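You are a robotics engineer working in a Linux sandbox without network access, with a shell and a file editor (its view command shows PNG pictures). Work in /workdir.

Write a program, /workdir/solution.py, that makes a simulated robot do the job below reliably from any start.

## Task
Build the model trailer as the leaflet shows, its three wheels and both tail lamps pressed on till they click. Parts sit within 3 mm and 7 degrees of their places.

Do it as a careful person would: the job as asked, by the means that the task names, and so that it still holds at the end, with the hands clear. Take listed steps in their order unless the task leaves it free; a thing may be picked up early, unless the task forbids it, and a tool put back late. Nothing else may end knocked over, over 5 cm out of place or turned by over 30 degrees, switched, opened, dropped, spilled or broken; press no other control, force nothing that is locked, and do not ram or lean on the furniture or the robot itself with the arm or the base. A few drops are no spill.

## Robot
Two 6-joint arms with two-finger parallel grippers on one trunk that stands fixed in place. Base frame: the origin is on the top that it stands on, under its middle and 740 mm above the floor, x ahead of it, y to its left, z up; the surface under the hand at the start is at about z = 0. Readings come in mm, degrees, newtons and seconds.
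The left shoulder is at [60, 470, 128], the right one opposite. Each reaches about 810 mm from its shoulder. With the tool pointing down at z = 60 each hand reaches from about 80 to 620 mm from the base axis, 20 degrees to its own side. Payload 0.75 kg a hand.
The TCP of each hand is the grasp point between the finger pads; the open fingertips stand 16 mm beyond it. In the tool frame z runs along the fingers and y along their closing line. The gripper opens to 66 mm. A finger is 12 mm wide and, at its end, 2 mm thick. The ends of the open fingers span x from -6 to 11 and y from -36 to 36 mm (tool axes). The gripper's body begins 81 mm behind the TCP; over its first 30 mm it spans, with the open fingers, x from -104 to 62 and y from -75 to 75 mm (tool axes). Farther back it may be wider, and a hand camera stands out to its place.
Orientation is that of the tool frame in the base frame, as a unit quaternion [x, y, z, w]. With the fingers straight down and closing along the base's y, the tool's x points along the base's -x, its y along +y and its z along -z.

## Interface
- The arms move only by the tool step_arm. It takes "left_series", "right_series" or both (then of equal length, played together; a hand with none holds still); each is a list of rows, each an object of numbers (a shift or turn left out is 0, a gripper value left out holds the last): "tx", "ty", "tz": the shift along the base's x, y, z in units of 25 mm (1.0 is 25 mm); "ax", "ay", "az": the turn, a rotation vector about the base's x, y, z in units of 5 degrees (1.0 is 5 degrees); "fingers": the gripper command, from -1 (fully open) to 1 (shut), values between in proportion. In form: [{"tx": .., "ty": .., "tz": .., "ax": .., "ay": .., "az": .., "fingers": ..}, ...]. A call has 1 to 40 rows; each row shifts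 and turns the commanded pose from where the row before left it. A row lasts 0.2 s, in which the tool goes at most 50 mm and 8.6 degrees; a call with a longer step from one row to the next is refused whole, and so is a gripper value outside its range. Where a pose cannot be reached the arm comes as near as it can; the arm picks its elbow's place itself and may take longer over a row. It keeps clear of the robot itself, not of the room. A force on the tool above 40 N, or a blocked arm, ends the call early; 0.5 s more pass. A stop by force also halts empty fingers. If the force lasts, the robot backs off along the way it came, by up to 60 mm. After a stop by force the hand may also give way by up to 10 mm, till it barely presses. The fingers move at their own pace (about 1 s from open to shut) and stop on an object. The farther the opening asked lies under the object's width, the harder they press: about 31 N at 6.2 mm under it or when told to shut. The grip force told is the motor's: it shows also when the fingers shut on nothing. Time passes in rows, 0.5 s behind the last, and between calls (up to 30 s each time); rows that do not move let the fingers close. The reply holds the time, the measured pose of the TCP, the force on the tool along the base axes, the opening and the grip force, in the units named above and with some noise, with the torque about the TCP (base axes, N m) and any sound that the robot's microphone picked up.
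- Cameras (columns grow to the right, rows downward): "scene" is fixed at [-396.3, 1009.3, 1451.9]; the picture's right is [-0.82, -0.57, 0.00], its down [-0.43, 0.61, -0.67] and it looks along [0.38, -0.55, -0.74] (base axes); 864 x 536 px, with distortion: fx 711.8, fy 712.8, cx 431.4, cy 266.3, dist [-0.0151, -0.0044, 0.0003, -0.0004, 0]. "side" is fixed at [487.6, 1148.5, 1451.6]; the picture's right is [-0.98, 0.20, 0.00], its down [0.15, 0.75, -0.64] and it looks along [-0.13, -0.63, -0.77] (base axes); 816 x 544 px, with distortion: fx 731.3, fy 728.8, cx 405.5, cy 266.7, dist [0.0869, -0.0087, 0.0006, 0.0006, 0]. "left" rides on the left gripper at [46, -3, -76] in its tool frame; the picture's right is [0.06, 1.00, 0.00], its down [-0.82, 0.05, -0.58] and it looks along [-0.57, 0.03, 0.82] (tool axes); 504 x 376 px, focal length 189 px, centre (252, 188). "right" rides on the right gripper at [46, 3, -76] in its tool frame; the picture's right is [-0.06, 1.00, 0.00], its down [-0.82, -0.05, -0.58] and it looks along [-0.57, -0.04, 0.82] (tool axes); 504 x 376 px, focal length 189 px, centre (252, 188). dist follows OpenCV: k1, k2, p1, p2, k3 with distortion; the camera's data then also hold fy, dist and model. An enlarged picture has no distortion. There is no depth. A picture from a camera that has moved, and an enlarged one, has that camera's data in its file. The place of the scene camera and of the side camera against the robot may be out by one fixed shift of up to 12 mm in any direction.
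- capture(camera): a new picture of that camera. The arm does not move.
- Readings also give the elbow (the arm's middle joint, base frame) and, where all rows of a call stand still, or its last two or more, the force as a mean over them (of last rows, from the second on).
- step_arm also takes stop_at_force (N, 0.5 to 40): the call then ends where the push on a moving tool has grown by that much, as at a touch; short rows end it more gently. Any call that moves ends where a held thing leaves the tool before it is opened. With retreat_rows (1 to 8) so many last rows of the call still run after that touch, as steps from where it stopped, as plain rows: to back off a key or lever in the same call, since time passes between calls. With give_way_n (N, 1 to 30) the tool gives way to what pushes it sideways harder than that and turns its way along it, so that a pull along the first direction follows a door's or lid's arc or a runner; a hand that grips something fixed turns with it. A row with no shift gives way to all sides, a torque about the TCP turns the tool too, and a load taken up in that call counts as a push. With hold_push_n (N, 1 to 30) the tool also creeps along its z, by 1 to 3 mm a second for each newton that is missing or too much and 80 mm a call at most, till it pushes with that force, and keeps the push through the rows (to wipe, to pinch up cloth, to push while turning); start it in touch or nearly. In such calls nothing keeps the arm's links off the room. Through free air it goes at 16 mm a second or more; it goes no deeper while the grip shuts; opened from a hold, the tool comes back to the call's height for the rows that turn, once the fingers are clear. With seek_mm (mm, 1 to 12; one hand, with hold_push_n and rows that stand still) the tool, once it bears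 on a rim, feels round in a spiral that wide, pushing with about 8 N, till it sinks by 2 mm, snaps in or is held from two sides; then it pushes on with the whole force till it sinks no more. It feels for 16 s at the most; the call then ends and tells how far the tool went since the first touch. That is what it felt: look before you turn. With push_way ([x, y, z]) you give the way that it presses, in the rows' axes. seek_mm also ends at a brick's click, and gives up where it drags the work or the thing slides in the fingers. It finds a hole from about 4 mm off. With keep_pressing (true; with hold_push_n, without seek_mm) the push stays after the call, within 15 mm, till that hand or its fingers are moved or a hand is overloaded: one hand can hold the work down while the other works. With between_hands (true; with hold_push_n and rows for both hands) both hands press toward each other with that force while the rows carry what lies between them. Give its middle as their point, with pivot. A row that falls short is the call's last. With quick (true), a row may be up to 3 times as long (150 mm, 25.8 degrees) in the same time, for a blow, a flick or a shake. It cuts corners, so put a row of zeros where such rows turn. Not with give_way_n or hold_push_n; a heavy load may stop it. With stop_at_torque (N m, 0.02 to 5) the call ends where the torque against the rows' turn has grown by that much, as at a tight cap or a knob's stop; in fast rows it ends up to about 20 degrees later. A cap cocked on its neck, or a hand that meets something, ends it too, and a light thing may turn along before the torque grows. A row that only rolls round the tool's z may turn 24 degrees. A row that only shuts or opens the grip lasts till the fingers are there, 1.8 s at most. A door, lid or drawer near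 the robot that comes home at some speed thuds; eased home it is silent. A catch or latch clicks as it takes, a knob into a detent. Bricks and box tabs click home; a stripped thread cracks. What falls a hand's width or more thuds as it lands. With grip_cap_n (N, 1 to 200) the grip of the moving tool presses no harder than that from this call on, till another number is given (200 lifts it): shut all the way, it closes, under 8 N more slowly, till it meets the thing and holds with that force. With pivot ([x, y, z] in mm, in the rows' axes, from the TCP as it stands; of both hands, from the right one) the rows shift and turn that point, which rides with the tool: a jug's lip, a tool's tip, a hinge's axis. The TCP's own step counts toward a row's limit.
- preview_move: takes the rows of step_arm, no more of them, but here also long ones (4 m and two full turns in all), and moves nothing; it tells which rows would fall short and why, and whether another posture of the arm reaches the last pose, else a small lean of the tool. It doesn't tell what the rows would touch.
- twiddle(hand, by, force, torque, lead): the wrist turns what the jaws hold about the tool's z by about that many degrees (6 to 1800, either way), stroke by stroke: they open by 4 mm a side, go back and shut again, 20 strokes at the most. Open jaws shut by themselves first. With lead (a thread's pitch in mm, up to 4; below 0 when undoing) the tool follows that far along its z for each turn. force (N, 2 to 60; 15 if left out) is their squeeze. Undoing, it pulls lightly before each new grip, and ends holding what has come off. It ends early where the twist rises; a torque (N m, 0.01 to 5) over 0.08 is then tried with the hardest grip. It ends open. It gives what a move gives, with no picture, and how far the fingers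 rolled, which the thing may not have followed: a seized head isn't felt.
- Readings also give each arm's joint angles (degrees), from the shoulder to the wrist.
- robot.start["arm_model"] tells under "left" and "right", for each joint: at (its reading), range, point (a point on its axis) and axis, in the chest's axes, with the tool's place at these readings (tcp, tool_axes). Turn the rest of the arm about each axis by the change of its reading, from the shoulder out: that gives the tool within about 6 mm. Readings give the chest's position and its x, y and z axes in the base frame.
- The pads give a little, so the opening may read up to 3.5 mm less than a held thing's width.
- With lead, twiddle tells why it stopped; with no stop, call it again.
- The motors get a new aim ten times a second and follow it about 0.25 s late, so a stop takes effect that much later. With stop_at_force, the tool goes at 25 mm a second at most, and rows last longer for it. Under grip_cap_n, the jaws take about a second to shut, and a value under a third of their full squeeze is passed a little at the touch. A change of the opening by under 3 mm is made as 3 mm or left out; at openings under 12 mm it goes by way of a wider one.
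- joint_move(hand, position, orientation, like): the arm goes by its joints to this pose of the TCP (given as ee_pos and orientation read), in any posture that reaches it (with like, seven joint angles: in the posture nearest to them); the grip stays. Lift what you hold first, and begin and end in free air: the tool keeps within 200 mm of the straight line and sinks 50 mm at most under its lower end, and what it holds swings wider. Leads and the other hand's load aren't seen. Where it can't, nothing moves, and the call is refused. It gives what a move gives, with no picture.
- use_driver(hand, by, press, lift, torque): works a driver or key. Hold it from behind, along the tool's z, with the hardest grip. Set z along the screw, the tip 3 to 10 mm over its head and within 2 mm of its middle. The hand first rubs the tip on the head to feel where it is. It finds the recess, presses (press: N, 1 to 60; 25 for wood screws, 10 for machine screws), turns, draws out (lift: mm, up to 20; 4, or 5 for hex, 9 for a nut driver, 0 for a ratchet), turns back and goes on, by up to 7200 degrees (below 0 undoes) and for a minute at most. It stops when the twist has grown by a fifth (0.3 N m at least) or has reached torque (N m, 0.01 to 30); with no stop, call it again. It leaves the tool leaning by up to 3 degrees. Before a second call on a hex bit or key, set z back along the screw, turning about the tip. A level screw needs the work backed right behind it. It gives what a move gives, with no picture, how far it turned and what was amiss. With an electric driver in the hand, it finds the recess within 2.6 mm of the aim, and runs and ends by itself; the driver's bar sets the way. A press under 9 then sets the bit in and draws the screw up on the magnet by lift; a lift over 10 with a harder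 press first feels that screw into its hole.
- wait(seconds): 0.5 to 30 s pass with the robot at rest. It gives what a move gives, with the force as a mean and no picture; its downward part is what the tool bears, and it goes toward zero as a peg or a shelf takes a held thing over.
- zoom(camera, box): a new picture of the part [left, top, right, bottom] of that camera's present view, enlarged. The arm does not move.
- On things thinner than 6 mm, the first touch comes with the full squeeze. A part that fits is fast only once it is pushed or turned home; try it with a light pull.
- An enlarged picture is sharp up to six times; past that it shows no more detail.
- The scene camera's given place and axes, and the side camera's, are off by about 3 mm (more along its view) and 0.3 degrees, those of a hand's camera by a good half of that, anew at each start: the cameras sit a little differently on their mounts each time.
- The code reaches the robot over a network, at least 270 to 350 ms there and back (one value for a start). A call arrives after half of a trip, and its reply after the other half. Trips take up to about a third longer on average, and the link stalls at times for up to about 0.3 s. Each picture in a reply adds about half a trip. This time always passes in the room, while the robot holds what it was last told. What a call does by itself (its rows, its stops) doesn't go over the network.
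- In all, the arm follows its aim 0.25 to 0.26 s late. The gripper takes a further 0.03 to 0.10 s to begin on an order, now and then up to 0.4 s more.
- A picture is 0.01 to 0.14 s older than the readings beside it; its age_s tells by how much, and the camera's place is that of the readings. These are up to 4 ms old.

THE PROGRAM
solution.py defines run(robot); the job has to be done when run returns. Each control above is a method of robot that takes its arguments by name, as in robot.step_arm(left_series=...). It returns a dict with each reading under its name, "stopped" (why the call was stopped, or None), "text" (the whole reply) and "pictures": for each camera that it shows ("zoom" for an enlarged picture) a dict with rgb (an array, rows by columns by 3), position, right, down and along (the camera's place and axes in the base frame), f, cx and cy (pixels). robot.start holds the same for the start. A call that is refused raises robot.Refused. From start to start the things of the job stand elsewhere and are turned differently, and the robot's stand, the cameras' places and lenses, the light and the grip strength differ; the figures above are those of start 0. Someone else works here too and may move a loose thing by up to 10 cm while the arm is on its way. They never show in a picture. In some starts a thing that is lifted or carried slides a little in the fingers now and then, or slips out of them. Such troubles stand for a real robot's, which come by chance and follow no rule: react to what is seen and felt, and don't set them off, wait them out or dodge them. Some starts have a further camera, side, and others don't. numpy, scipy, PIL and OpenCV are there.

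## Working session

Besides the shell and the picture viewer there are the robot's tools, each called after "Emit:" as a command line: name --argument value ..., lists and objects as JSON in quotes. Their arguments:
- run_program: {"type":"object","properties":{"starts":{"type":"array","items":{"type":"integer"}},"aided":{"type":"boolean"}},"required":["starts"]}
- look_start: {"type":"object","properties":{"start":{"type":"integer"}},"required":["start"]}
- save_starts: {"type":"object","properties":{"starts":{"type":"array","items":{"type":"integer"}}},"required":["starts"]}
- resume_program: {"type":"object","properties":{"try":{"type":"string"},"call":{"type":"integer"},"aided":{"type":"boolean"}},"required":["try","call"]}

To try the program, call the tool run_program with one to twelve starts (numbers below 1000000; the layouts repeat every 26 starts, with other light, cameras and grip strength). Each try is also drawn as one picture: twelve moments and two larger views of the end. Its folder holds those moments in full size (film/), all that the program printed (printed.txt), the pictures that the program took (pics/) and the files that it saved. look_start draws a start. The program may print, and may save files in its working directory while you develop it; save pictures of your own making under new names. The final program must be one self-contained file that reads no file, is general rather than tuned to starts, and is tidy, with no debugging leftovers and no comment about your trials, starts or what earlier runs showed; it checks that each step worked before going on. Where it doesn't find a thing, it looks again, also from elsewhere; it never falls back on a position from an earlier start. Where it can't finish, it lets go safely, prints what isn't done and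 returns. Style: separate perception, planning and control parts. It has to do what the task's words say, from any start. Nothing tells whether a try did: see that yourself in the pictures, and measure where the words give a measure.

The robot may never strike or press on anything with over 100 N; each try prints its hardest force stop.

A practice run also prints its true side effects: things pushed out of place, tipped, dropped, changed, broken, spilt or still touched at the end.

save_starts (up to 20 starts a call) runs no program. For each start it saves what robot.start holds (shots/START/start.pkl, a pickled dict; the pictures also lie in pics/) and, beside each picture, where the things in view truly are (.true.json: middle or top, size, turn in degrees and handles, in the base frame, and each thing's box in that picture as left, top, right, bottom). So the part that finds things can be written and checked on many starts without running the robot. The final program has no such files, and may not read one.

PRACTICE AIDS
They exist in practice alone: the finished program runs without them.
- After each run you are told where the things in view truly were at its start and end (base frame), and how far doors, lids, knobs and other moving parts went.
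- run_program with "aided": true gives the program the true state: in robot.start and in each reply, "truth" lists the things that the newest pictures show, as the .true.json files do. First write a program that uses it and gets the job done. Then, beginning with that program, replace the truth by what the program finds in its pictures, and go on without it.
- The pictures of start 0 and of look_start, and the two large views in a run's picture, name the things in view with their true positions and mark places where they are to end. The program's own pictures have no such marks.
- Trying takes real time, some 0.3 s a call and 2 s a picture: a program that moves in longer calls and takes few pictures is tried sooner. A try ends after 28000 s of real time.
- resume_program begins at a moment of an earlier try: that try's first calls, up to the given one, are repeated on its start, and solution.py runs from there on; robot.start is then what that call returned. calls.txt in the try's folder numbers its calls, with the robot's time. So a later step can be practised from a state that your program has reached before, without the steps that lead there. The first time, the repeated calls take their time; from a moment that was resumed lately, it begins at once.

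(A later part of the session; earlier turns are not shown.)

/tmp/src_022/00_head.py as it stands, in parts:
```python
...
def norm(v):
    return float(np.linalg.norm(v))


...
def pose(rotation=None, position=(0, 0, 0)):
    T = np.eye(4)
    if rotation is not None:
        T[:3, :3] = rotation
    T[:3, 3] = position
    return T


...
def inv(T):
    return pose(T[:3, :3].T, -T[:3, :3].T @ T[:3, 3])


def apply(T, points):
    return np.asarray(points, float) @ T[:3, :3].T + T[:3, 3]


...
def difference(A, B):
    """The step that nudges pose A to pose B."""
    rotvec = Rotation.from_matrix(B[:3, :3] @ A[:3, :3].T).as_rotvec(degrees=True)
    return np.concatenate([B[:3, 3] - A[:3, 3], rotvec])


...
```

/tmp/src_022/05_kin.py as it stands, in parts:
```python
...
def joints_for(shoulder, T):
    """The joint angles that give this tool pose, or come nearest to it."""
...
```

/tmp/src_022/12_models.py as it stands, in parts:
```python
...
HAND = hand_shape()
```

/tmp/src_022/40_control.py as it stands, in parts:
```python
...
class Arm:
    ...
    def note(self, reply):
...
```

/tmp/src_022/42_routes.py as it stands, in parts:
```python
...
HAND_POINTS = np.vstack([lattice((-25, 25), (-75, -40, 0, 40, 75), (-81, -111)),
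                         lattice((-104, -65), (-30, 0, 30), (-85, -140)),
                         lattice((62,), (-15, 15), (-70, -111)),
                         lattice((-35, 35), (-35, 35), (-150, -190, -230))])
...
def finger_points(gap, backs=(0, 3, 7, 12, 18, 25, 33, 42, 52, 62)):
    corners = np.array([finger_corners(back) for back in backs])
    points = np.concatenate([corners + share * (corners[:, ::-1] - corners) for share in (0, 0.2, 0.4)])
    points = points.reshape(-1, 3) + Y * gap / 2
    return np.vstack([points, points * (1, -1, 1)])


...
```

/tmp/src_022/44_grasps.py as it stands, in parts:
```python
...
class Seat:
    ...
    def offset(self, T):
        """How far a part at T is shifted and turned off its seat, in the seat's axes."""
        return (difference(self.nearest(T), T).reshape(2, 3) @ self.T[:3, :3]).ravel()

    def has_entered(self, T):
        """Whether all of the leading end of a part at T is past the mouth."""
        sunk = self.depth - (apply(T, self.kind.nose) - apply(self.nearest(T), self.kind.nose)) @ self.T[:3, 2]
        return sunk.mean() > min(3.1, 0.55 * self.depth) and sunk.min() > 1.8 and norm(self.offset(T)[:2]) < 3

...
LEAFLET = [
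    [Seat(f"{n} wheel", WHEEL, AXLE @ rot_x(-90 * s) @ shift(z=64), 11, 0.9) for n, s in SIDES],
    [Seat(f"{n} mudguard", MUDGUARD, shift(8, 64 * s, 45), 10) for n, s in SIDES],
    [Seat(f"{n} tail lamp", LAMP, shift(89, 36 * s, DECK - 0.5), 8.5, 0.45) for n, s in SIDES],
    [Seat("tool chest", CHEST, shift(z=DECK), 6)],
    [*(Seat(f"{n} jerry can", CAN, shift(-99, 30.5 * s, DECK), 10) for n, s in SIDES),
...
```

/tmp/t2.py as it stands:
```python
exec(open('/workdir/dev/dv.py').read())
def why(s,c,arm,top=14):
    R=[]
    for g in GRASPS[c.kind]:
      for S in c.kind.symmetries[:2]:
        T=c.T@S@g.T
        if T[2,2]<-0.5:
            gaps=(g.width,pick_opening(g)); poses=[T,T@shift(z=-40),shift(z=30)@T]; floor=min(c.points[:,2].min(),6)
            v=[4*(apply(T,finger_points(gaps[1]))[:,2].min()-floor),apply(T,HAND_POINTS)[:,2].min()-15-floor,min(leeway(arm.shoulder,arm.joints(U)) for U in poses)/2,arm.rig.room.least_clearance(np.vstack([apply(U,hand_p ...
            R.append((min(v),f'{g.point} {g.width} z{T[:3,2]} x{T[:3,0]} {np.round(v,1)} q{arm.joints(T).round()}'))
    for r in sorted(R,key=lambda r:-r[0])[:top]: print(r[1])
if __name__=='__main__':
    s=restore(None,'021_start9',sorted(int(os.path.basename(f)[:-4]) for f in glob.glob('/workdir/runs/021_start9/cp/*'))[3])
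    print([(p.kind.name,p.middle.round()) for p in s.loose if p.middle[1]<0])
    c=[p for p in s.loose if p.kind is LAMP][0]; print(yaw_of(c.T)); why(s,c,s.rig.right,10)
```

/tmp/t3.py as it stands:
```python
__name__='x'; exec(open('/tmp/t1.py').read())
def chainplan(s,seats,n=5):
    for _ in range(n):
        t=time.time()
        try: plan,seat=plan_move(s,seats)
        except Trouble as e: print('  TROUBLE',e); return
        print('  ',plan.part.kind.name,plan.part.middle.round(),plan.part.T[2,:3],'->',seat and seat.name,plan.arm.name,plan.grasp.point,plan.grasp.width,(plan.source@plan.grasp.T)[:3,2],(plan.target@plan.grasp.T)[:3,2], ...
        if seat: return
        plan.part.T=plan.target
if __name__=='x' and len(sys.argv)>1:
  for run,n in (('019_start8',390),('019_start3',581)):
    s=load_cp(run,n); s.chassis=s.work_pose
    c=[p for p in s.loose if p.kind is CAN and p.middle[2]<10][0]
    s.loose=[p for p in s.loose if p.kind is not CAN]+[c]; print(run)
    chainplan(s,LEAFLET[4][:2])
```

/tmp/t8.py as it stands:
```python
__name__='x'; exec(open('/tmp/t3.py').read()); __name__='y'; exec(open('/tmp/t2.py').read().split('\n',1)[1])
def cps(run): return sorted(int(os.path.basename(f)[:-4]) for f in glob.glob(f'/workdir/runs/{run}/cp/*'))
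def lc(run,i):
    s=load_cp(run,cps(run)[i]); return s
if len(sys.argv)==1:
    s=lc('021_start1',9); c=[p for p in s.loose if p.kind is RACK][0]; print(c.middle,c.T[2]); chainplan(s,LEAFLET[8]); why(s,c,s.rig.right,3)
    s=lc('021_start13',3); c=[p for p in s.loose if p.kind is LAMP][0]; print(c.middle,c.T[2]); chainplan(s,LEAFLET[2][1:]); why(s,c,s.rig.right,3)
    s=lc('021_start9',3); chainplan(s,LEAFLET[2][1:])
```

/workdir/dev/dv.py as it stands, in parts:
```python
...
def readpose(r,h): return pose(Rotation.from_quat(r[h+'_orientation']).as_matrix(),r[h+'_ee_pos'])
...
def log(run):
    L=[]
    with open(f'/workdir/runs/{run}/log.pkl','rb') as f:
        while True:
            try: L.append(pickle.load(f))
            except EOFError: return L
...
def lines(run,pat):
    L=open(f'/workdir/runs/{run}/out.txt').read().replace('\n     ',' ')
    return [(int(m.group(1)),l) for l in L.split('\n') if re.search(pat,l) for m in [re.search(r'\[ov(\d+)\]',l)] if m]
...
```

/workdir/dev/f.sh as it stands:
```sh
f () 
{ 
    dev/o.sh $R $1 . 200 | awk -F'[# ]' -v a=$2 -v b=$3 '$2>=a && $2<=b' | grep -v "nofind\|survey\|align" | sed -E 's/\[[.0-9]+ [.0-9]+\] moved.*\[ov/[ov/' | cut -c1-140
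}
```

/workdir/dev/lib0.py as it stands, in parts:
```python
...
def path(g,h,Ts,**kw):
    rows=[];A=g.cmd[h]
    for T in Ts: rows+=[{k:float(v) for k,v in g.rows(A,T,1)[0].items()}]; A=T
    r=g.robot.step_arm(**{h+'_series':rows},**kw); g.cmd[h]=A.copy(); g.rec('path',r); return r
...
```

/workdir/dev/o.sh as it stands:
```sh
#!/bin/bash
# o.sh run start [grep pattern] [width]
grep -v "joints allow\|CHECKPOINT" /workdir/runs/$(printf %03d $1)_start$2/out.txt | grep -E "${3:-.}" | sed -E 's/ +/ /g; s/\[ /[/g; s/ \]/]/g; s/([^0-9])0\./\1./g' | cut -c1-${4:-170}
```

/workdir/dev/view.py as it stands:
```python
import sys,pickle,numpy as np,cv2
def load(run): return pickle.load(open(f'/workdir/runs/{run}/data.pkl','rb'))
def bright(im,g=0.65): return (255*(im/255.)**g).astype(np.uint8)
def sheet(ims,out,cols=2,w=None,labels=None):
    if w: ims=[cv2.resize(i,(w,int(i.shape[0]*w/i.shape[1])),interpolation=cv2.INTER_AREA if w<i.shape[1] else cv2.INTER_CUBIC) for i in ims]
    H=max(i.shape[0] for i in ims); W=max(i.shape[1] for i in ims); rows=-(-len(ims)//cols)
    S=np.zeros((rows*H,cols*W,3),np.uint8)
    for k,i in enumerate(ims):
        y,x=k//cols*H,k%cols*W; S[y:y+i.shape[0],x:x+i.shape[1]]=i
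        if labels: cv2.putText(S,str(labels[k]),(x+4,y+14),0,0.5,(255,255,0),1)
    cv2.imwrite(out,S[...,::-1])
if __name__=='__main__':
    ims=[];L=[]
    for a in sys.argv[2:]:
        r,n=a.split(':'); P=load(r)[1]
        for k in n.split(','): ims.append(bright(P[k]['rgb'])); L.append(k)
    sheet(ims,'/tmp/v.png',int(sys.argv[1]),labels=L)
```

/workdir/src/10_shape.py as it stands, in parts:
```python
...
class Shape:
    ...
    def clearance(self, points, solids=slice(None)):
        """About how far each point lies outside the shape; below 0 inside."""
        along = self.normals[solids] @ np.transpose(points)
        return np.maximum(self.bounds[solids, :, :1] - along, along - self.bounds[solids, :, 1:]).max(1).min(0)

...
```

View /tmp/v.png

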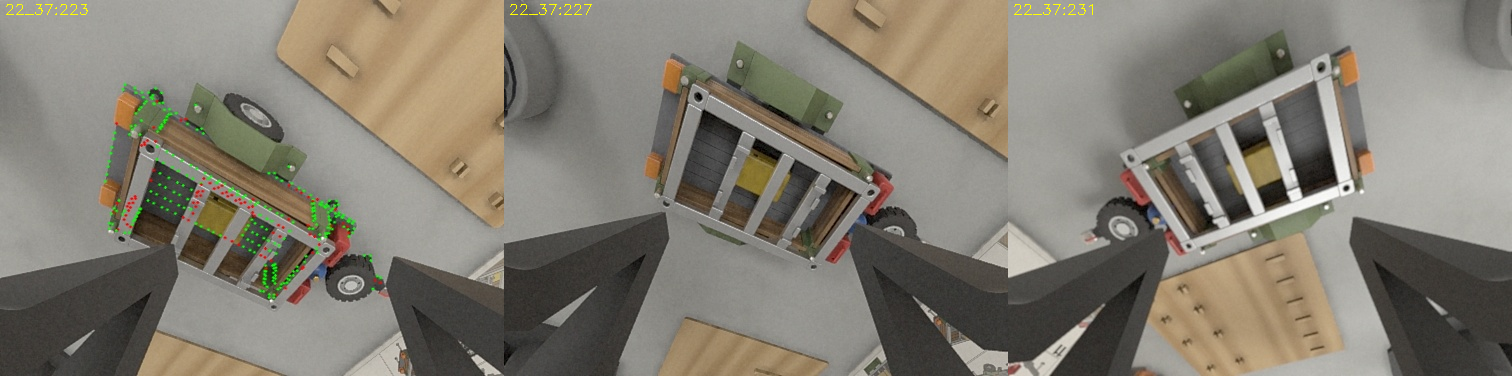

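```bash
cd /workdir; R=22; . dev/f.sh; f 33 85 118; echo; f 36 385 420; echo; f 33 355 380; python - <<'E'
exec(open('/workdir/dev/dv.py').read())
for run,n in (('022_start33',101),('022_start36',405)):
    for k,tool,kw,r in log(run):
        if n-3<=k<=n: 
            h='right' if 'right_series' in kw or kw.get('hand')=='right' else 'left'
            print(k,tool,h,len(kw.get(h+'_series',[])),r[h+'_ee_pos'],readpose(r,h)[:3,2],r[h+'_contact_force'],r[h+'_finger_gap'],r[h+'_joint angles'] if h+'_joint angles' in r else '')
E
```

```text
#85 148s found long board .90 [370.91 349.71 22.42] [-. . 1.] [ov48]
#85 148s missing {}
#85 148s bring left 51 [. . -1.] 6 [245. 22. 10.] 180.00
#89 158s track left .93 670 [.34 -.26 .07 -.01 -.06 .01] [ov50]
#93 166s gripped chassis 50.50 [-1.78 -.55 -.68 .04 .14 -.24]
#95 170s carried 50.50 [5.2 -13.4 -4.1]
#100 176s track left .92 669 [.1 2.35 -.11 -.01 -.06 .01] [ov51]
#100 176s === plan wheel left wheel left 36.33 20 [-1. . .] [-64. 18. 99. -2. 63. 110.]
#101 182s TEXT stopped in row 14 (right hand): the force on the tool passed its limit at 46 N (the readings are from after the stop) (hand o
#102 183s TROUBLE the robot stopped: stopped in row 14 (right hand): the force on the tool passed its limit at 46 N (the readings are from a
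#113 203s track left .92 710 [-.17 .09 -.12 -.1 .02 -.] [ov52]
#114 207s === plan wheel left wheel left 36.33 20 [-1. . .] [-64. 18. 99. -2. 63. 110.]
#117 216s refit wheel .96 [.02 -.03 .54 -. -.67 .06] bottom 6.53 [ov53]

#386 614s push 10 [.2 -11.1 6.3] 17.30
#390 614s gauge .91 off [.08 .26 1.03 -.15 -.8 -.52] inhand [-.14 .13 .21 -.08 -.67 .44] [ov103]
#391 618s TEXT None heard: snap
#391 618s push 18 [.3 4.8 15.8] 17.30
#395 618s gauge .90 off [.3 .13 .01 -.2 -.53 -.34] inhand [.01 .06 -.05 -.1 -.27 .14] [ov104]
#404 629s inspect left tail lamp .88 off [.11 .04 -.09 .06 -.18 .14] .89 [.24 .1 -.06 .41 -1.16 .47] [.88 .95] [ov105]
#404 629s === plan tail lamp right tail lamp right 35.11 18 [-.26 . -.97] [86. 27. 84. -20. 70. 89.]
#405 634s TEXT stopped in row 5 (left hand): the force on the tool passed its limit at 54 N (the readings are from after the stop) (hand on 
#406 634s REFUSED joint_move was refused: it found no way there; nothing moved
#406 634s TROUBLE the robot stopped: stopped in row 5 (left hand): the force on the tool passed its limit at 54 N (the readings are from aft
#407 634s REFUSED joint_move was refused: it found no way there; nothing moved
#409 636s REFUSED joint_move was refused: it found no way there; nothing moved
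#416 658s track left .87 625 [-.26 -.14 .12 -.11 -.1 .05] [ov106]
#417 662s === plan tail lamp right tail lamp right 35.11 18 [-.26 . -.97] [86. 27. 84. -20. 70. 89.]
#420 672s refit tail lamp .93 [-.01 .12 .31 -. -.02 -.43] bottom 6.37 [ov107]

#355 523s gauge .80 off [-3.12 1.32 11.78 .43 .05 .] inhand [.12 .06 -.12 -.31 -.02 -.02] [ov100]
#360 526s gauge .79 off [-2.15 -.82 11.72 -.06 -.16 .1] inhand [-.03 -.01 .07 -.1 -.02 .04] [ov101]
#365 529s gauge .81 off [.56 .71 11.37 .23 -.87 -.09] inhand [-.04 .01 .07 .01 -.03 .02] [ov102]
#370 537s gauge .79 off [.16 .21 4.88 -.29 -.87 .04] inhand [.04 .02 -.05 -.02 .06 .08] [ov103]
#370 537s ENTER right mudguard 0 sunk 5.12 [-.04 -.29 .12]
#372 543s push 2 [-.6 1.2 5.4] 22.80
#376 543s gauge .80 off [-.22 .39 -.18 .08 .01 -.1] inhand [-.18 -.07 .05 .22 -.06 .17] [ov104]
#378 547s TROUBLE the right mudguard has missed its seat
98 step_arm left 9 [240.7, 20.8, 124.4] [-0.04 -0.01 -1.  ] [-0.1, 1.0, -5.8] 60.4 [67.2, 26.9, 0.0, 71.6, 2.2, 81.9, -17.3]
99 step_arm left 1 [241.6, 20.8, 126.0] [-0.03 -0.01 -1.  ] [0.0, 1.7, -5.6] 65.7 [67.2, 26.9, 0.0, 71.4, 2.0, 82.1, -17.3]
101 step_arm right 15 [314.0, -105.7, 177.7] [ 0.36  0.49 -0.79] [1.0, 0.4, -3.2] 65.7 [55.7, -4.0, 0.0, 112.5, -2.3, 34.3, 1.3]
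405 step_arm left 5 [141.3, 141.1, 191.1] [ 0.16 -0.66 -0.73] [-0.4, -4.2, 1.8] 65.6 [75.8, -27.3, 0.0, 133.6, 1.2, 31.0, -7.1]
```

```bash
cd /workdir; grep -h "TEXT stopped" runs/022_start3[36]/out.txt | cut -c100-400;  python - <<'E'
exec(open('/workdir/dev/dv.py').read())
for run,n in (('022_start33',101),('022_start36',405)):
    for k,tool,kw,r in log(run):
        if n-6<=k<=n and k in(n,99,400,399): 
          for h in('left','right'):
            print(k,tool,h,len(kw.get(h+'_series',[])),r[h+'_ee_pos'],readpose(r,h)[:3,2],readpose(r,h)[:3,0],r[h+'_joint angles'])
E
R=22; . dev/f.sh; f 33 376 432 | grep -v align;  f 36 890 905
```

```text
readings are from after the stop) (hand on the other arm); the commanded pose is now the measured one 
adings are from after the stop) (hand on the other arm); the commanded pose is now the measured one 
99 step_arm left 1 [241.6, 20.8, 126.0] [-0.03 -0.01 -1.  ] [-0.1   0.99 -0.01] [67.2, 26.9, 0.0, 71.4, 2.0, 82.1, -17.3]
99 step_arm right 0 [302.5, -399.2, 221.3] [ 0.02  0.01 -1.  ] [-1.    0.01 -0.02] [16.3, -21.0, 0.0, 112.6, 0.0, 87.1, 16.8]
101 step_arm left 0 [253.3, 36.8, 128.1] [-0.04  0.03 -1.  ] [-0.1   0.99  0.03] [65.5, 26.3, 0.0, 71.9, 1.1, 84.3, -18.8]
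101 step_arm right 15 [314.0, -105.7, 177.7] [ 0.36  0.49 -0.79] [-0.44 -0.66 -0.61] [55.7, -4.0, 0.0, 112.5, -2.3, 34.3, 1.3]
399 step_arm left 0 [132.2, 174.7, 199.3] [ 0.15 -0.7  -0.7 ] [-0.1   0.69 -0.71] [75.1, -36.7, 0.0, 139.2, 3.2, 31.9, -7.1]
399 step_arm right 11 [146.2, 62.4, 113.3] [ 0.26 -0.01 -0.97] [0.96 0.07 0.25] [86.3, 39.3, 0.0, 53.9, -15.0, 86.6, -97.0]
400 step_arm left 0 [132.2, 174.7, 199.3] [ 0.15 -0.7  -0.7 ] [-0.1   0.69 -0.71] [75.1, -36.7, 0.0, 139.2, 3.2, 31.9, -7.1]
400 step_arm right 1 [145.6, 62.7, 114.5] [ 0.26 -0.   -0.97] [0.96 0.07 0.26] [86.3, 39.2, 0.0, 53.8, -14.9, 86.5, -97.0]
405 step_arm left 5 [141.3, 141.1, 191.1] [ 0.16 -0.66 -0.73] [-0.08  0.73 -0.68] [75.8, -27.3, 0.0, 133.6, 1.2, 31.0, -7.1]
405 step_arm right 0 [146.9, 53.2, 106.5] [ 0.23 -0.05 -0.97] [0.97 0.05 0.23] [85.5, 39.0, 0.0, 55.3, -13.4, 87.5, -96.3]
#376 543s gauge .80 off [-.22 .39 -.18 .08 .01 -.1] inhand [-.18 -.07 .05 .22 -.06 .17] [ov104]
#378 547s TROUBLE the right mudguard has missed its seat
#387 568s track right .84 681 [-.11 .15 .03 -.03 .06 -.05] [ov105]
#388 572s hold 14.32
#388 572s hold 14.32
#392 585s track right .85 637 [.47 -.31 .04 -.04 -.02 -.03] [ov106]
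#396 585s gauge .82 off [-2.51 1.15 57.48 .1 .45 -.] inhand [-.13 -.01 .07 .14 .02 .46] [ov107]
#396 585s hold 14.32
#401 592s gauge .79 off [-1.92 1.66 11.84 .33 .11 -.19] inhand [.19 .06 -.17 -.4 -.07 -.11] [ov108]
#406 596s gauge .81 off [-1.09 -.12 11.01 -.09 -.15 .03] inhand [-.11 .01 .1 -.07 -.04 .01] [ov109]
#411 599s gauge .79 off [-1.11 .05 11.07 -.1 -.17 .14] inhand [.08 -. . .04 -.02 -.] [ov110]
#416 602s gauge .80 off [1.6 -.49 11.51 -.2 -.89 .29] inhand [-.05 -.02 -.13 -.11 -.02 .03] [ov111]
#421 610s gauge .82 off [.11 -.47 3.63 -.57 -.59 .04] inhand [-.2 .01 .26 -.01 .09 .04] [ov112]
#421 610s ENTER right mudguard 0 sunk 6.37 [.05 -.38 .14]
#423 615s push 2 [-4.6 12.9 2.4] 22.80
#427 615s gauge .79 off [-.26 .39 -.03 -.24 -.02 -.03] inhand [.09 -.02 -.18 .08 .01 .06] [ov113]
#429 619s TROUBLE the right mudguard has missed its seat
#890 1369s gauge .77 off [.4 .11 28.29 -1.15 .58 .22] inhand [-.03 .01 -.48 -.02 .4 -.01] [ov198]
#890 1369s ENTER front end board 0 sunk 3.71 [.08 -.13 -.03]
#892 1377s push 2 [.3 .2 8.4] 2.70
#896 1377s gauge .65 off [-.16 .01 6.95 -.04 -.14 .47] inhand [.6 -.12 -1. .02 .81 .12] [ov199]
#897 1381s push 5 [-2. 4.2 9.4] 2.70
#901 1381s gauge .72 off [-.32 .23 3.64 -.1 -.2 .18] inhand [.21 .04 -.13 -.11 .3 -.01] [ov200]
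#903 1386s TROUBLE the front end board has missed its seat
```

```bash
cd /workdir; cat > dev/near.py <<'E'
exec(open('/workdir/dev/dv.py').read())
def gapbetween(A,ga,B,gb):
    d=1e9
    for (A,ga),(B,gb) in (((A,ga),(B,gb)),((B,gb),(A,ga))):
        p=apply(inv(B)@A,np.vstack([HAND_POINTS,finger_points(round(ga))]))
        d=min(d,HAND.clearance(p).min(),cdist(p,np.vstack([HAND_POINTS,finger_points(round(gb))])).min())
    return d
for d in sorted(glob.glob(f'/workdir/runs/{int(sys.argv[1]):03d}_*')):
    run=os.path.basename(d); R=[]
    for k,tool,kw,r in log(run):
        R.append((gapbetween(readpose(r,'left'),r['left_finger_gap'],readpose(r,'right'),r['right_finger_gap']),k))
    out=[]
    for g,k in sorted(R):
        if all(abs(k-j)>40 for _,j in out) and len(out)<7: out.append((g,k))
    print(run,' '.join('%d@%d'%x for x in out))
E
python dev/near.py 22; python - <<'E'
exec(open('/workdir/dev/dv.py').read())
for run,n,h in (('022_start33',378,'right'),('022_start36',903,None)):
    for k,tool,kw,r in log(run):
        if n-8<=k<=n: 
            h='right' if 'right_series' in kw or kw.get('hand')=='right' else 'left'
            print(k,tool,h,len(kw.get(h+'_series',[])),r[h+'_ee_pos'],r[h+'_contact_force'],r[h+'_joint angles'])
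E
cat dev/drift.py
```

```text
022_start26 -9@442 0@551 0@886 2@104 15@930 20@975 21@742
022_start29 -8@536 -7@979 -6@927 0@1026 12@494 13@363 14@739
022_start30 -2@829 1@871 1@503 5@928 10@550 11@970 19@624
022_start33 -1@1045 -1@687 0@109 4@1102 10@1149 11@729 16@236
022_start35 -4@115 14@381 15@257 17@169 22@325 63@216 87@574
022_start36 -6@536 -5@405 -5@886 -3@582 0@1022 0@936 0@491
022_start37 -6@840 -4@522 3@883 5@732 6@578 7@928 17@691
022_start38 2@517 3@818 5@569 10@943 12@987 13@475 14@860
022_start40 -1@953 0@603 2@1010 6@1082 7@655 11@557 17@442
371 step_arm left 4 [234.8, -50.0, 71.9] [4.5, -14.9, 0.7] [75.7, 41.5, 0.0, 57.4, -12.0, 79.2, -95.5]
372 step_arm left 5 [234.7, -50.4, 69.3] [-0.6, 1.2, 5.4] [75.7, 41.6, 0.0, 57.7, -12.0, 78.7, -95.2]
377 step_arm left 2 [234.9, -50.2, 70.7] [-3.9, 13.7, -2.8] [75.7, 41.6, 0.0, 57.4, -12.0, 79.1, -95.2]
378 joint_move left 0 [234.9, -50.2, 71.0] [-5.4, 14.2, -2.0] [75.7, 41.6, 0.0, 57.3, -12.0, 79.2, -95.2]
897 step_arm left 5 [319.2, 4.9, 72.5] [-2.0, 4.2, 9.4] [60.6, 37.3, 0.0, 63.9, 0.8, 76.2, -35.9]
902 step_arm left 2 [319.2, 5.3, 72.0] [-3.9, 9.3, -3.2] [60.5, 37.4, 0.0, 63.8, 0.9, 76.4, -36.0]
903 joint_move left 0 [319.4, 5.7, 72.7] [-8.7, 13.1, -3.3] [60.5, 37.4, 0.0, 63.7, 0.9, 76.5, -36.0]
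exec(open('/workdir/dev/dv.py').read())
def nums(s): return np.array([float(x) for x in re.findall(r'-?\d+\.?\d*',s)])
SN={s.name:s for s in SEATS}; R=[]
for f in sorted(glob.glob(f'/workdir/runs/{int(sys.argv[1]):03d}_start*/out.txt')):
    st=f.split('start')[1].split('/')[0]; g=[]
    for l in open(f).read().replace('\n     ',' ').split('\n'):
        m=re.search(r'=== plan .* (left|right) \d',l)
        if m: arm=m.group(1)
        if ' gauge ' in l: g.append(nums(re.search(r'off \[(.*?)\]',l).group(1)))
        m=re.search(r'ENTER (.*) (\d) sunk (\S+)',l)
        if m:
            seat=SN[m.group(1)]; T=shift(243,22)@rot_z(180)@seat.T; r=unit((T[:3,3]-SH[arm])*(1,1,0)); t=np.cross(Z,r)*(1 if arm=='left' else -1)
            a=T[:3,:3]@(g[-1][:3]*(1,1,0)); b=T[:3,:3]@(g[-2][:3]*(1,1,0))
            if norm(g[-1][3:])<5: R.append((seat.kind.name+('S' if seat.sideways else ''),arm,st,int(m.group(2)),float(m.group(3)),b@r,b@t,b[2],a@r,a@t,a[2],g[-2][2]-seat.depth))
for r in sorted(R):
    if r[4]<2.95: print('%-11s %-5s %3s %d sunk %4.1f  before %5.1f %5.1f %5.1f after %5.1f %5.1f %5.1f gap %.1f'%r)
for arm in SH:
  for ok in (0,1):
    A=np.array([r[5:11] for r in R if r[1]==arm and (r[4]>=2.95)==ok and r[0]!='wheelS']); print(arm,ok,len(A),A.mean(0),A.std(0))
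```

```bash
cd /workdir; cat > /tmp/t13.py <<'E'
src=open('/tmp/t8.py').read().split('if len(sys.argv)')[0]; exec(src)
run='022_start33'; s=lc(run,1); arm=s.rig.left
V,P,d=ov(run,104); tool,H=d['dump']; seat=LEAFLET[1][1]
print(seat.has_entered(P[-1]),seat.offset(P[-1]))
L={k:r for k,t,kw,r in log(run)}
arm.q=joints_for(arm.shoulder,V[1].given@inv(arm.calibration.given_mount)); t0=arm.tool; ch=t0@inv(tool); H=inv(tool)@P[-1]
for k in (372,377,378):
    arm.note(L[k]); print(k,difference(t0,arm.tool),seat.offset(inv(ch)@arm.tool@H),L[k]['left_orientation'])
E
python /tmp/t13.py
```

```text
True [-0.22  0.39 -0.18  0.08  0.01 -0.1 ]
372 [-3.54  1.48 -0.13  0.03  0.01 -0.02] [ 3.28 -1.21 -0.32  0.05  0.   -0.12] [0.993, 0.061, 0.104, -0.001]
377 [-3.33  1.69  1.27  0.03  0.01 -0.01] [ 3.07 -1.42  1.08  0.05  0.   -0.11] [0.993, 0.061, 0.104, -0.001]
378 [-3.33  1.69  1.57  0.03  0.01 -0.01] [ 3.07 -1.42  1.38  0.05  0.   -0.11] [0.993, 0.061, 0.104, -0.001]
```

```bash
cd /workdir; cat > /tmp/t14.py <<'E'
src=open('/tmp/t8.py').read().split('if len(sys.argv)')[0]; exec(src)
for st in (26,33,36,38):
    run=f'022_start{st}'; s=lc(run,1); L={k:(r,t,kw) for k,t,kw,r in log(run)}
    D={'left':[],'right':[]}
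    for k,l in lines(run,' gauge '):
        n=int(l.split()[0][1:]); d=pickle.load(open(f'/workdir/runs/{run}/ov/{k}.pkl','rb'))
        if n-4 not in L: continue
        p=pickle.load(open(f'/workdir/runs/{run}/raw/{d["views"][1][0]}.pkl','rb'))
        G=pose(Rotation.from_matrix(np.array([p[k] for k in ("right", "down", "along")]).T).as_matrix(),p['position'])
        r=L[n-4][0]; arm=min(s.arms,key=lambda a:norm(readpose(r,a.name)[:3,3]-(G@inv(a.calibration.given_mount))[:3,3]))
        D[arm.name].append(np.r_[difference(readpose(r,arm.name),G@inv(arm.calibration.given_mount)),n])
    for h in D:
        A=np.array(D[h]); print(st,h,len(A),np.median(A[:,:6],0),A[:,:6].std(0)); print('   ',[(int(a[6]),a[:3].round(1).tolist()) for a in A if norm(a[:3])>1][:6])
E
python /tmp/t14.py
```

```text
26 left 56 [ 0.08  0.33 -0.01  0.   -0.02  0.01] [0.89 1.1  0.26 0.07 0.06 0.04]
    [(125, [2.5, 2.0, 0.5]), (130, [2.4, 2.7, 0.1]), (135, [2.5, 2.2, 0.1]), (140, [2.6, 2.4, 0.1]), (147, [2.5, 2.3, 0.1]), (152, [2.3, 2.9, -0.1])]
26 right 40 [ 0.45  0.53 -0.22 -0.1  -0.07  0.04] [0.39 0.54 0.32 0.09 0.08 0.05]
    [(406, [-0.1, 1.1, -0.5]), (411, [0.2, 1.3, -0.2]), (416, [0.4, 1.5, 0.0]), (421, [0.1, 1.4, -0.6]), (427, [-0.4, 1.3, -0.1]), (432, [0.1, 1.3, -0.4])]
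33 left 65 [ 2.48  0.08 -0.16  0.04 -0.01  0.04] [1.64 1.08 0.33 0.07 0.05 0.05]
    [(136, [3.6, -1.8, 0.2]), (141, [3.1, -1.6, -0.4]), (146, [3.4, -1.6, -0.3]), (151, [3.8, -1.7, 0.0]), (156, [3.4, -1.4, -0.1]), (163, [3.5, -1.7, 0.2])]
33 right 40 [ 0.73  0.1  -0.05 -0.01 -0.05 -0.06] [0.39 0.28 0.28 0.08 0.09 0.06]
    [(526, [1.1, 0.3, -0.3]), (531, [0.9, 0.8, -0.1]), (536, [1.4, 0.5, -0.6]), (542, [1.0, 0.6, -0.1]), (547, [1.2, 0.5, 0.0]), (552, [0.9, 0.6, 0.3])]
36 left 58 [ 0.63 -0.15 -0.29 -0.02 -0.   -0.03] [1.06 1.22 0.41 0.07 0.07 0.04]
    [(114, [1.4, -3.8, 0.4]), (119, [1.4, -3.6, 0.3]), (124, [1.5, -3.4, 0.7]), (129, [1.3, -3.6, 0.0]), (136, [1.7, -3.8, 0.0]), (141, [1.2, -3.6, -0.0])]
36 right 44 [ 0.21 -0.38 -0.2   0.    0.04  0.02] [0.44 0.49 0.37 0.08 0.07 0.05]
    [(369, [1.2, -0.4, 0.4]), (374, [1.2, 0.1, 0.9]), (379, [1.3, -0.2, 0.2]), (384, [1.2, -0.3, 0.1]), (390, [1.5, -0.3, 0.4]), (395, [1.3, -0.7, 0.1])]
38 left 55 [-0.18  0.17  0.25 -0.02  0.04  0.03] [0.6  0.83 0.35 0.08 0.08 0.07]
    [(209, [1.3, 0.8, 0.5]), (271, [-0.3, 0.9, 0.4]), (334, [-0.3, 0.4, -1.0]), (679, [1.1, -0.4, 0.2]), (684, [1.4, -0.2, 1.0]), (694, [1.0, -0.1, 0.8])]
38 right 28 [ 0.09  0.6  -0.14 -0.01  0.03  0.07] [0.2  0.31 0.51 0.08 0.06 0.05]
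    [(958, [0.4, 1.0, 0.1]), (979, [0.3, 0.7, -2.6])]
```

```bash
cd /workdir; cat > /tmp/t14.py <<'E'
src=open('/tmp/t8.py').read().split('if len(sys.argv)')[0]; exec(src)
for st in (26,33,36):
    run=f'022_start{st}'; s=lc(run,1); L={k:(r,t,kw) for k,t,kw,r in log(run)}
    D={'left':[],'right':[]}
    for k,l in lines(run,' gauge '):
        n=int(l.split()[0][1:]); d=pickle.load(open(f'/workdir/runs/{run}/ov/{k}.pkl','rb'))
        if n-4 not in L: continue
        p=pickle.load(open(f'/workdir/runs/{run}/raw/{d["views"][1][0]}.pkl','rb'))
        G=pose(Rotation.from_matrix(np.array([p[k] for k in ("right", "down", "along")]).T).as_matrix(),p['position'])
        r=L[n-4][0]; arm=min(s.arms,key=lambda a:norm(readpose(r,a.name)[:3,3]-(G@inv(a.calibration.given_mount))[:3,3]))
        T=readpose(r,arm.name); D[arm.name].append((np.c_[T[:3,:3],np.eye(3)],G[:3,3]-T[:3,3]))
    for h in D:
        A=np.vstack([d[0] for d in D[h]]); b=np.concatenate([d[1] for d in D[h]]); x=np.linalg.lstsq(A,b,rcond=None)[0]; e=(A@x-b).reshape(-1,3); print(st,h,x,e.std(0),abs(e).max())
print(p['position'],p['right'])
E
python /tmp/t14.py; sed -n 1,32p src/25_calib.py; sed -n 50,77p src/25_calib.py
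```

```text
26 left [ 46.38  -2.73 -75.68   1.24   1.25   0.51] [0.18 0.24 0.27] 0.7490053897479214
26 right [ 46.46   2.82 -75.99  -0.03   0.65   0.05] [0.17 0.15 0.3 ] 0.8016613682098637
33 left [ 46.43  -2.74 -75.87   1.6   -0.8    0.33] [0.16 0.18 0.26] 0.9091342616590623
33 right [ 46.38   2.79 -76.49   0.61   0.28  -0.4 ] [0.15 0.18 0.27] 0.5511125406745379
36 left [ 46.41  -2.71 -75.65   0.78  -1.7    0.46] [0.22 0.19 0.38] 0.8166210205902757
36 right [ 46.47   2.86 -76.26   0.73  -0.09  -0.33] [0.17 0.2  0.31] 0.8914414748144424
[201.7  17.  188.3] [ 0.01  1.   -0.03]
# =============================================================================
# Perception: where the hands and their cameras truly are
# =============================================================================

class Calibration:
    """The errors of an arm's readings: the offsets of its joints, and how far its base, its
    fingers and its camera sit off their given places."""

    JOINTS, BASE, TOOL, CAMERA = slice(0, 6), slice(6, 12), slice(12, 15), slice(15, 18)
    SPREAD = np.array([1, 0.6, 0.8, 3, 2, 5] + [2, 2, 2, 0.5, 0.5, 0.01] + [1.2, 1.2, 1] + [0.2, 0.2, 0.1])

    def __init__(self, shoulder, given_mount):
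        self.shoulder, self.given_mount = shoulder, given_mount
        self.camera_shift = np.zeros(3)
        self.set(np.zeros(len(self.SPREAD)))

    def set(self, errors):
        self.errors = errors.copy()
        self.base = nudged(shift(*self.shoulder), errors[self.BASE])
        self.mount = nudged(self.given_mount, np.concatenate([self.camera_shift, errors[self.CAMERA]]))

    def tool(self, q):
        return self.base @ chain(np.zeros(3), q + self.errors[self.JOINTS])[0] @ shift(*self.errors[self.TOOL])

    def joints(self, T):
        flange = inv(self.base) @ T @ shift(*-self.errors[self.TOOL])
        return joints_for(np.zeros(3), flange) - self.errors[self.JOINTS]

    def tool_in(self, view):
        """The true pose of the tool when the hand camera took this view."""
        return self.tool(joints_for(self.shoulder, view.given @ inv(self.given_mount)))

def calibrate(sightings, chassis):
    """Finds the errors that make all sightings show one level chassis. A sighting holds a
    calibration, a view and the chassis' fit in it. Gives the chassis and each sighting's misfit."""
    calibrations = list(dict.fromkeys(c for c, _, _ in sightings))
    floor = np.diag([0.15] * 3 + [0.03] * 3) ** 2
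    weights = [np.linalg.cholesky(np.linalg.inv(np.linalg.inv(f.information) + floor)).T for _, _, f in sightings]
    count = 6 * len(sightings)

    def placed(x):
        return nudged(chassis, np.array([x[0], x[1], 0, 0, 0, x[2]]))

    def misfits(x):
        for c, errors in zip(calibrations, np.split(x[3:], len(calibrations))):
            c.set(errors)
        seen = [w @ difference(placed(x), c.tool_in(view) @ c.mount @ inv(view.T) @ f.T)
                for w, (c, view, f) in zip(weights, sightings)]
        return np.concatenate(seen + [c.errors / c.SPREAD for c in calibrations])

    x = np.concatenate([np.zeros(3)] + [c.errors for c in calibrations])
    for robust in (1e3, 4, 2):
        now = misfits(x)
        slopes = np.array([(misfits(x + step) - now) / 1e-3 for step in 1e-3 * np.eye(len(x))])
        trust = np.ones(len(now))
        trust[:count] = 1 / (1 + (now[:count] / robust) ** 2)
        x = x - np.linalg.solve(slopes * trust @ slopes.T, slopes * trust @ now)
    return placed(x), np.linalg.norm(misfits(x)[:count].reshape(-1, 6), axis=1)
```

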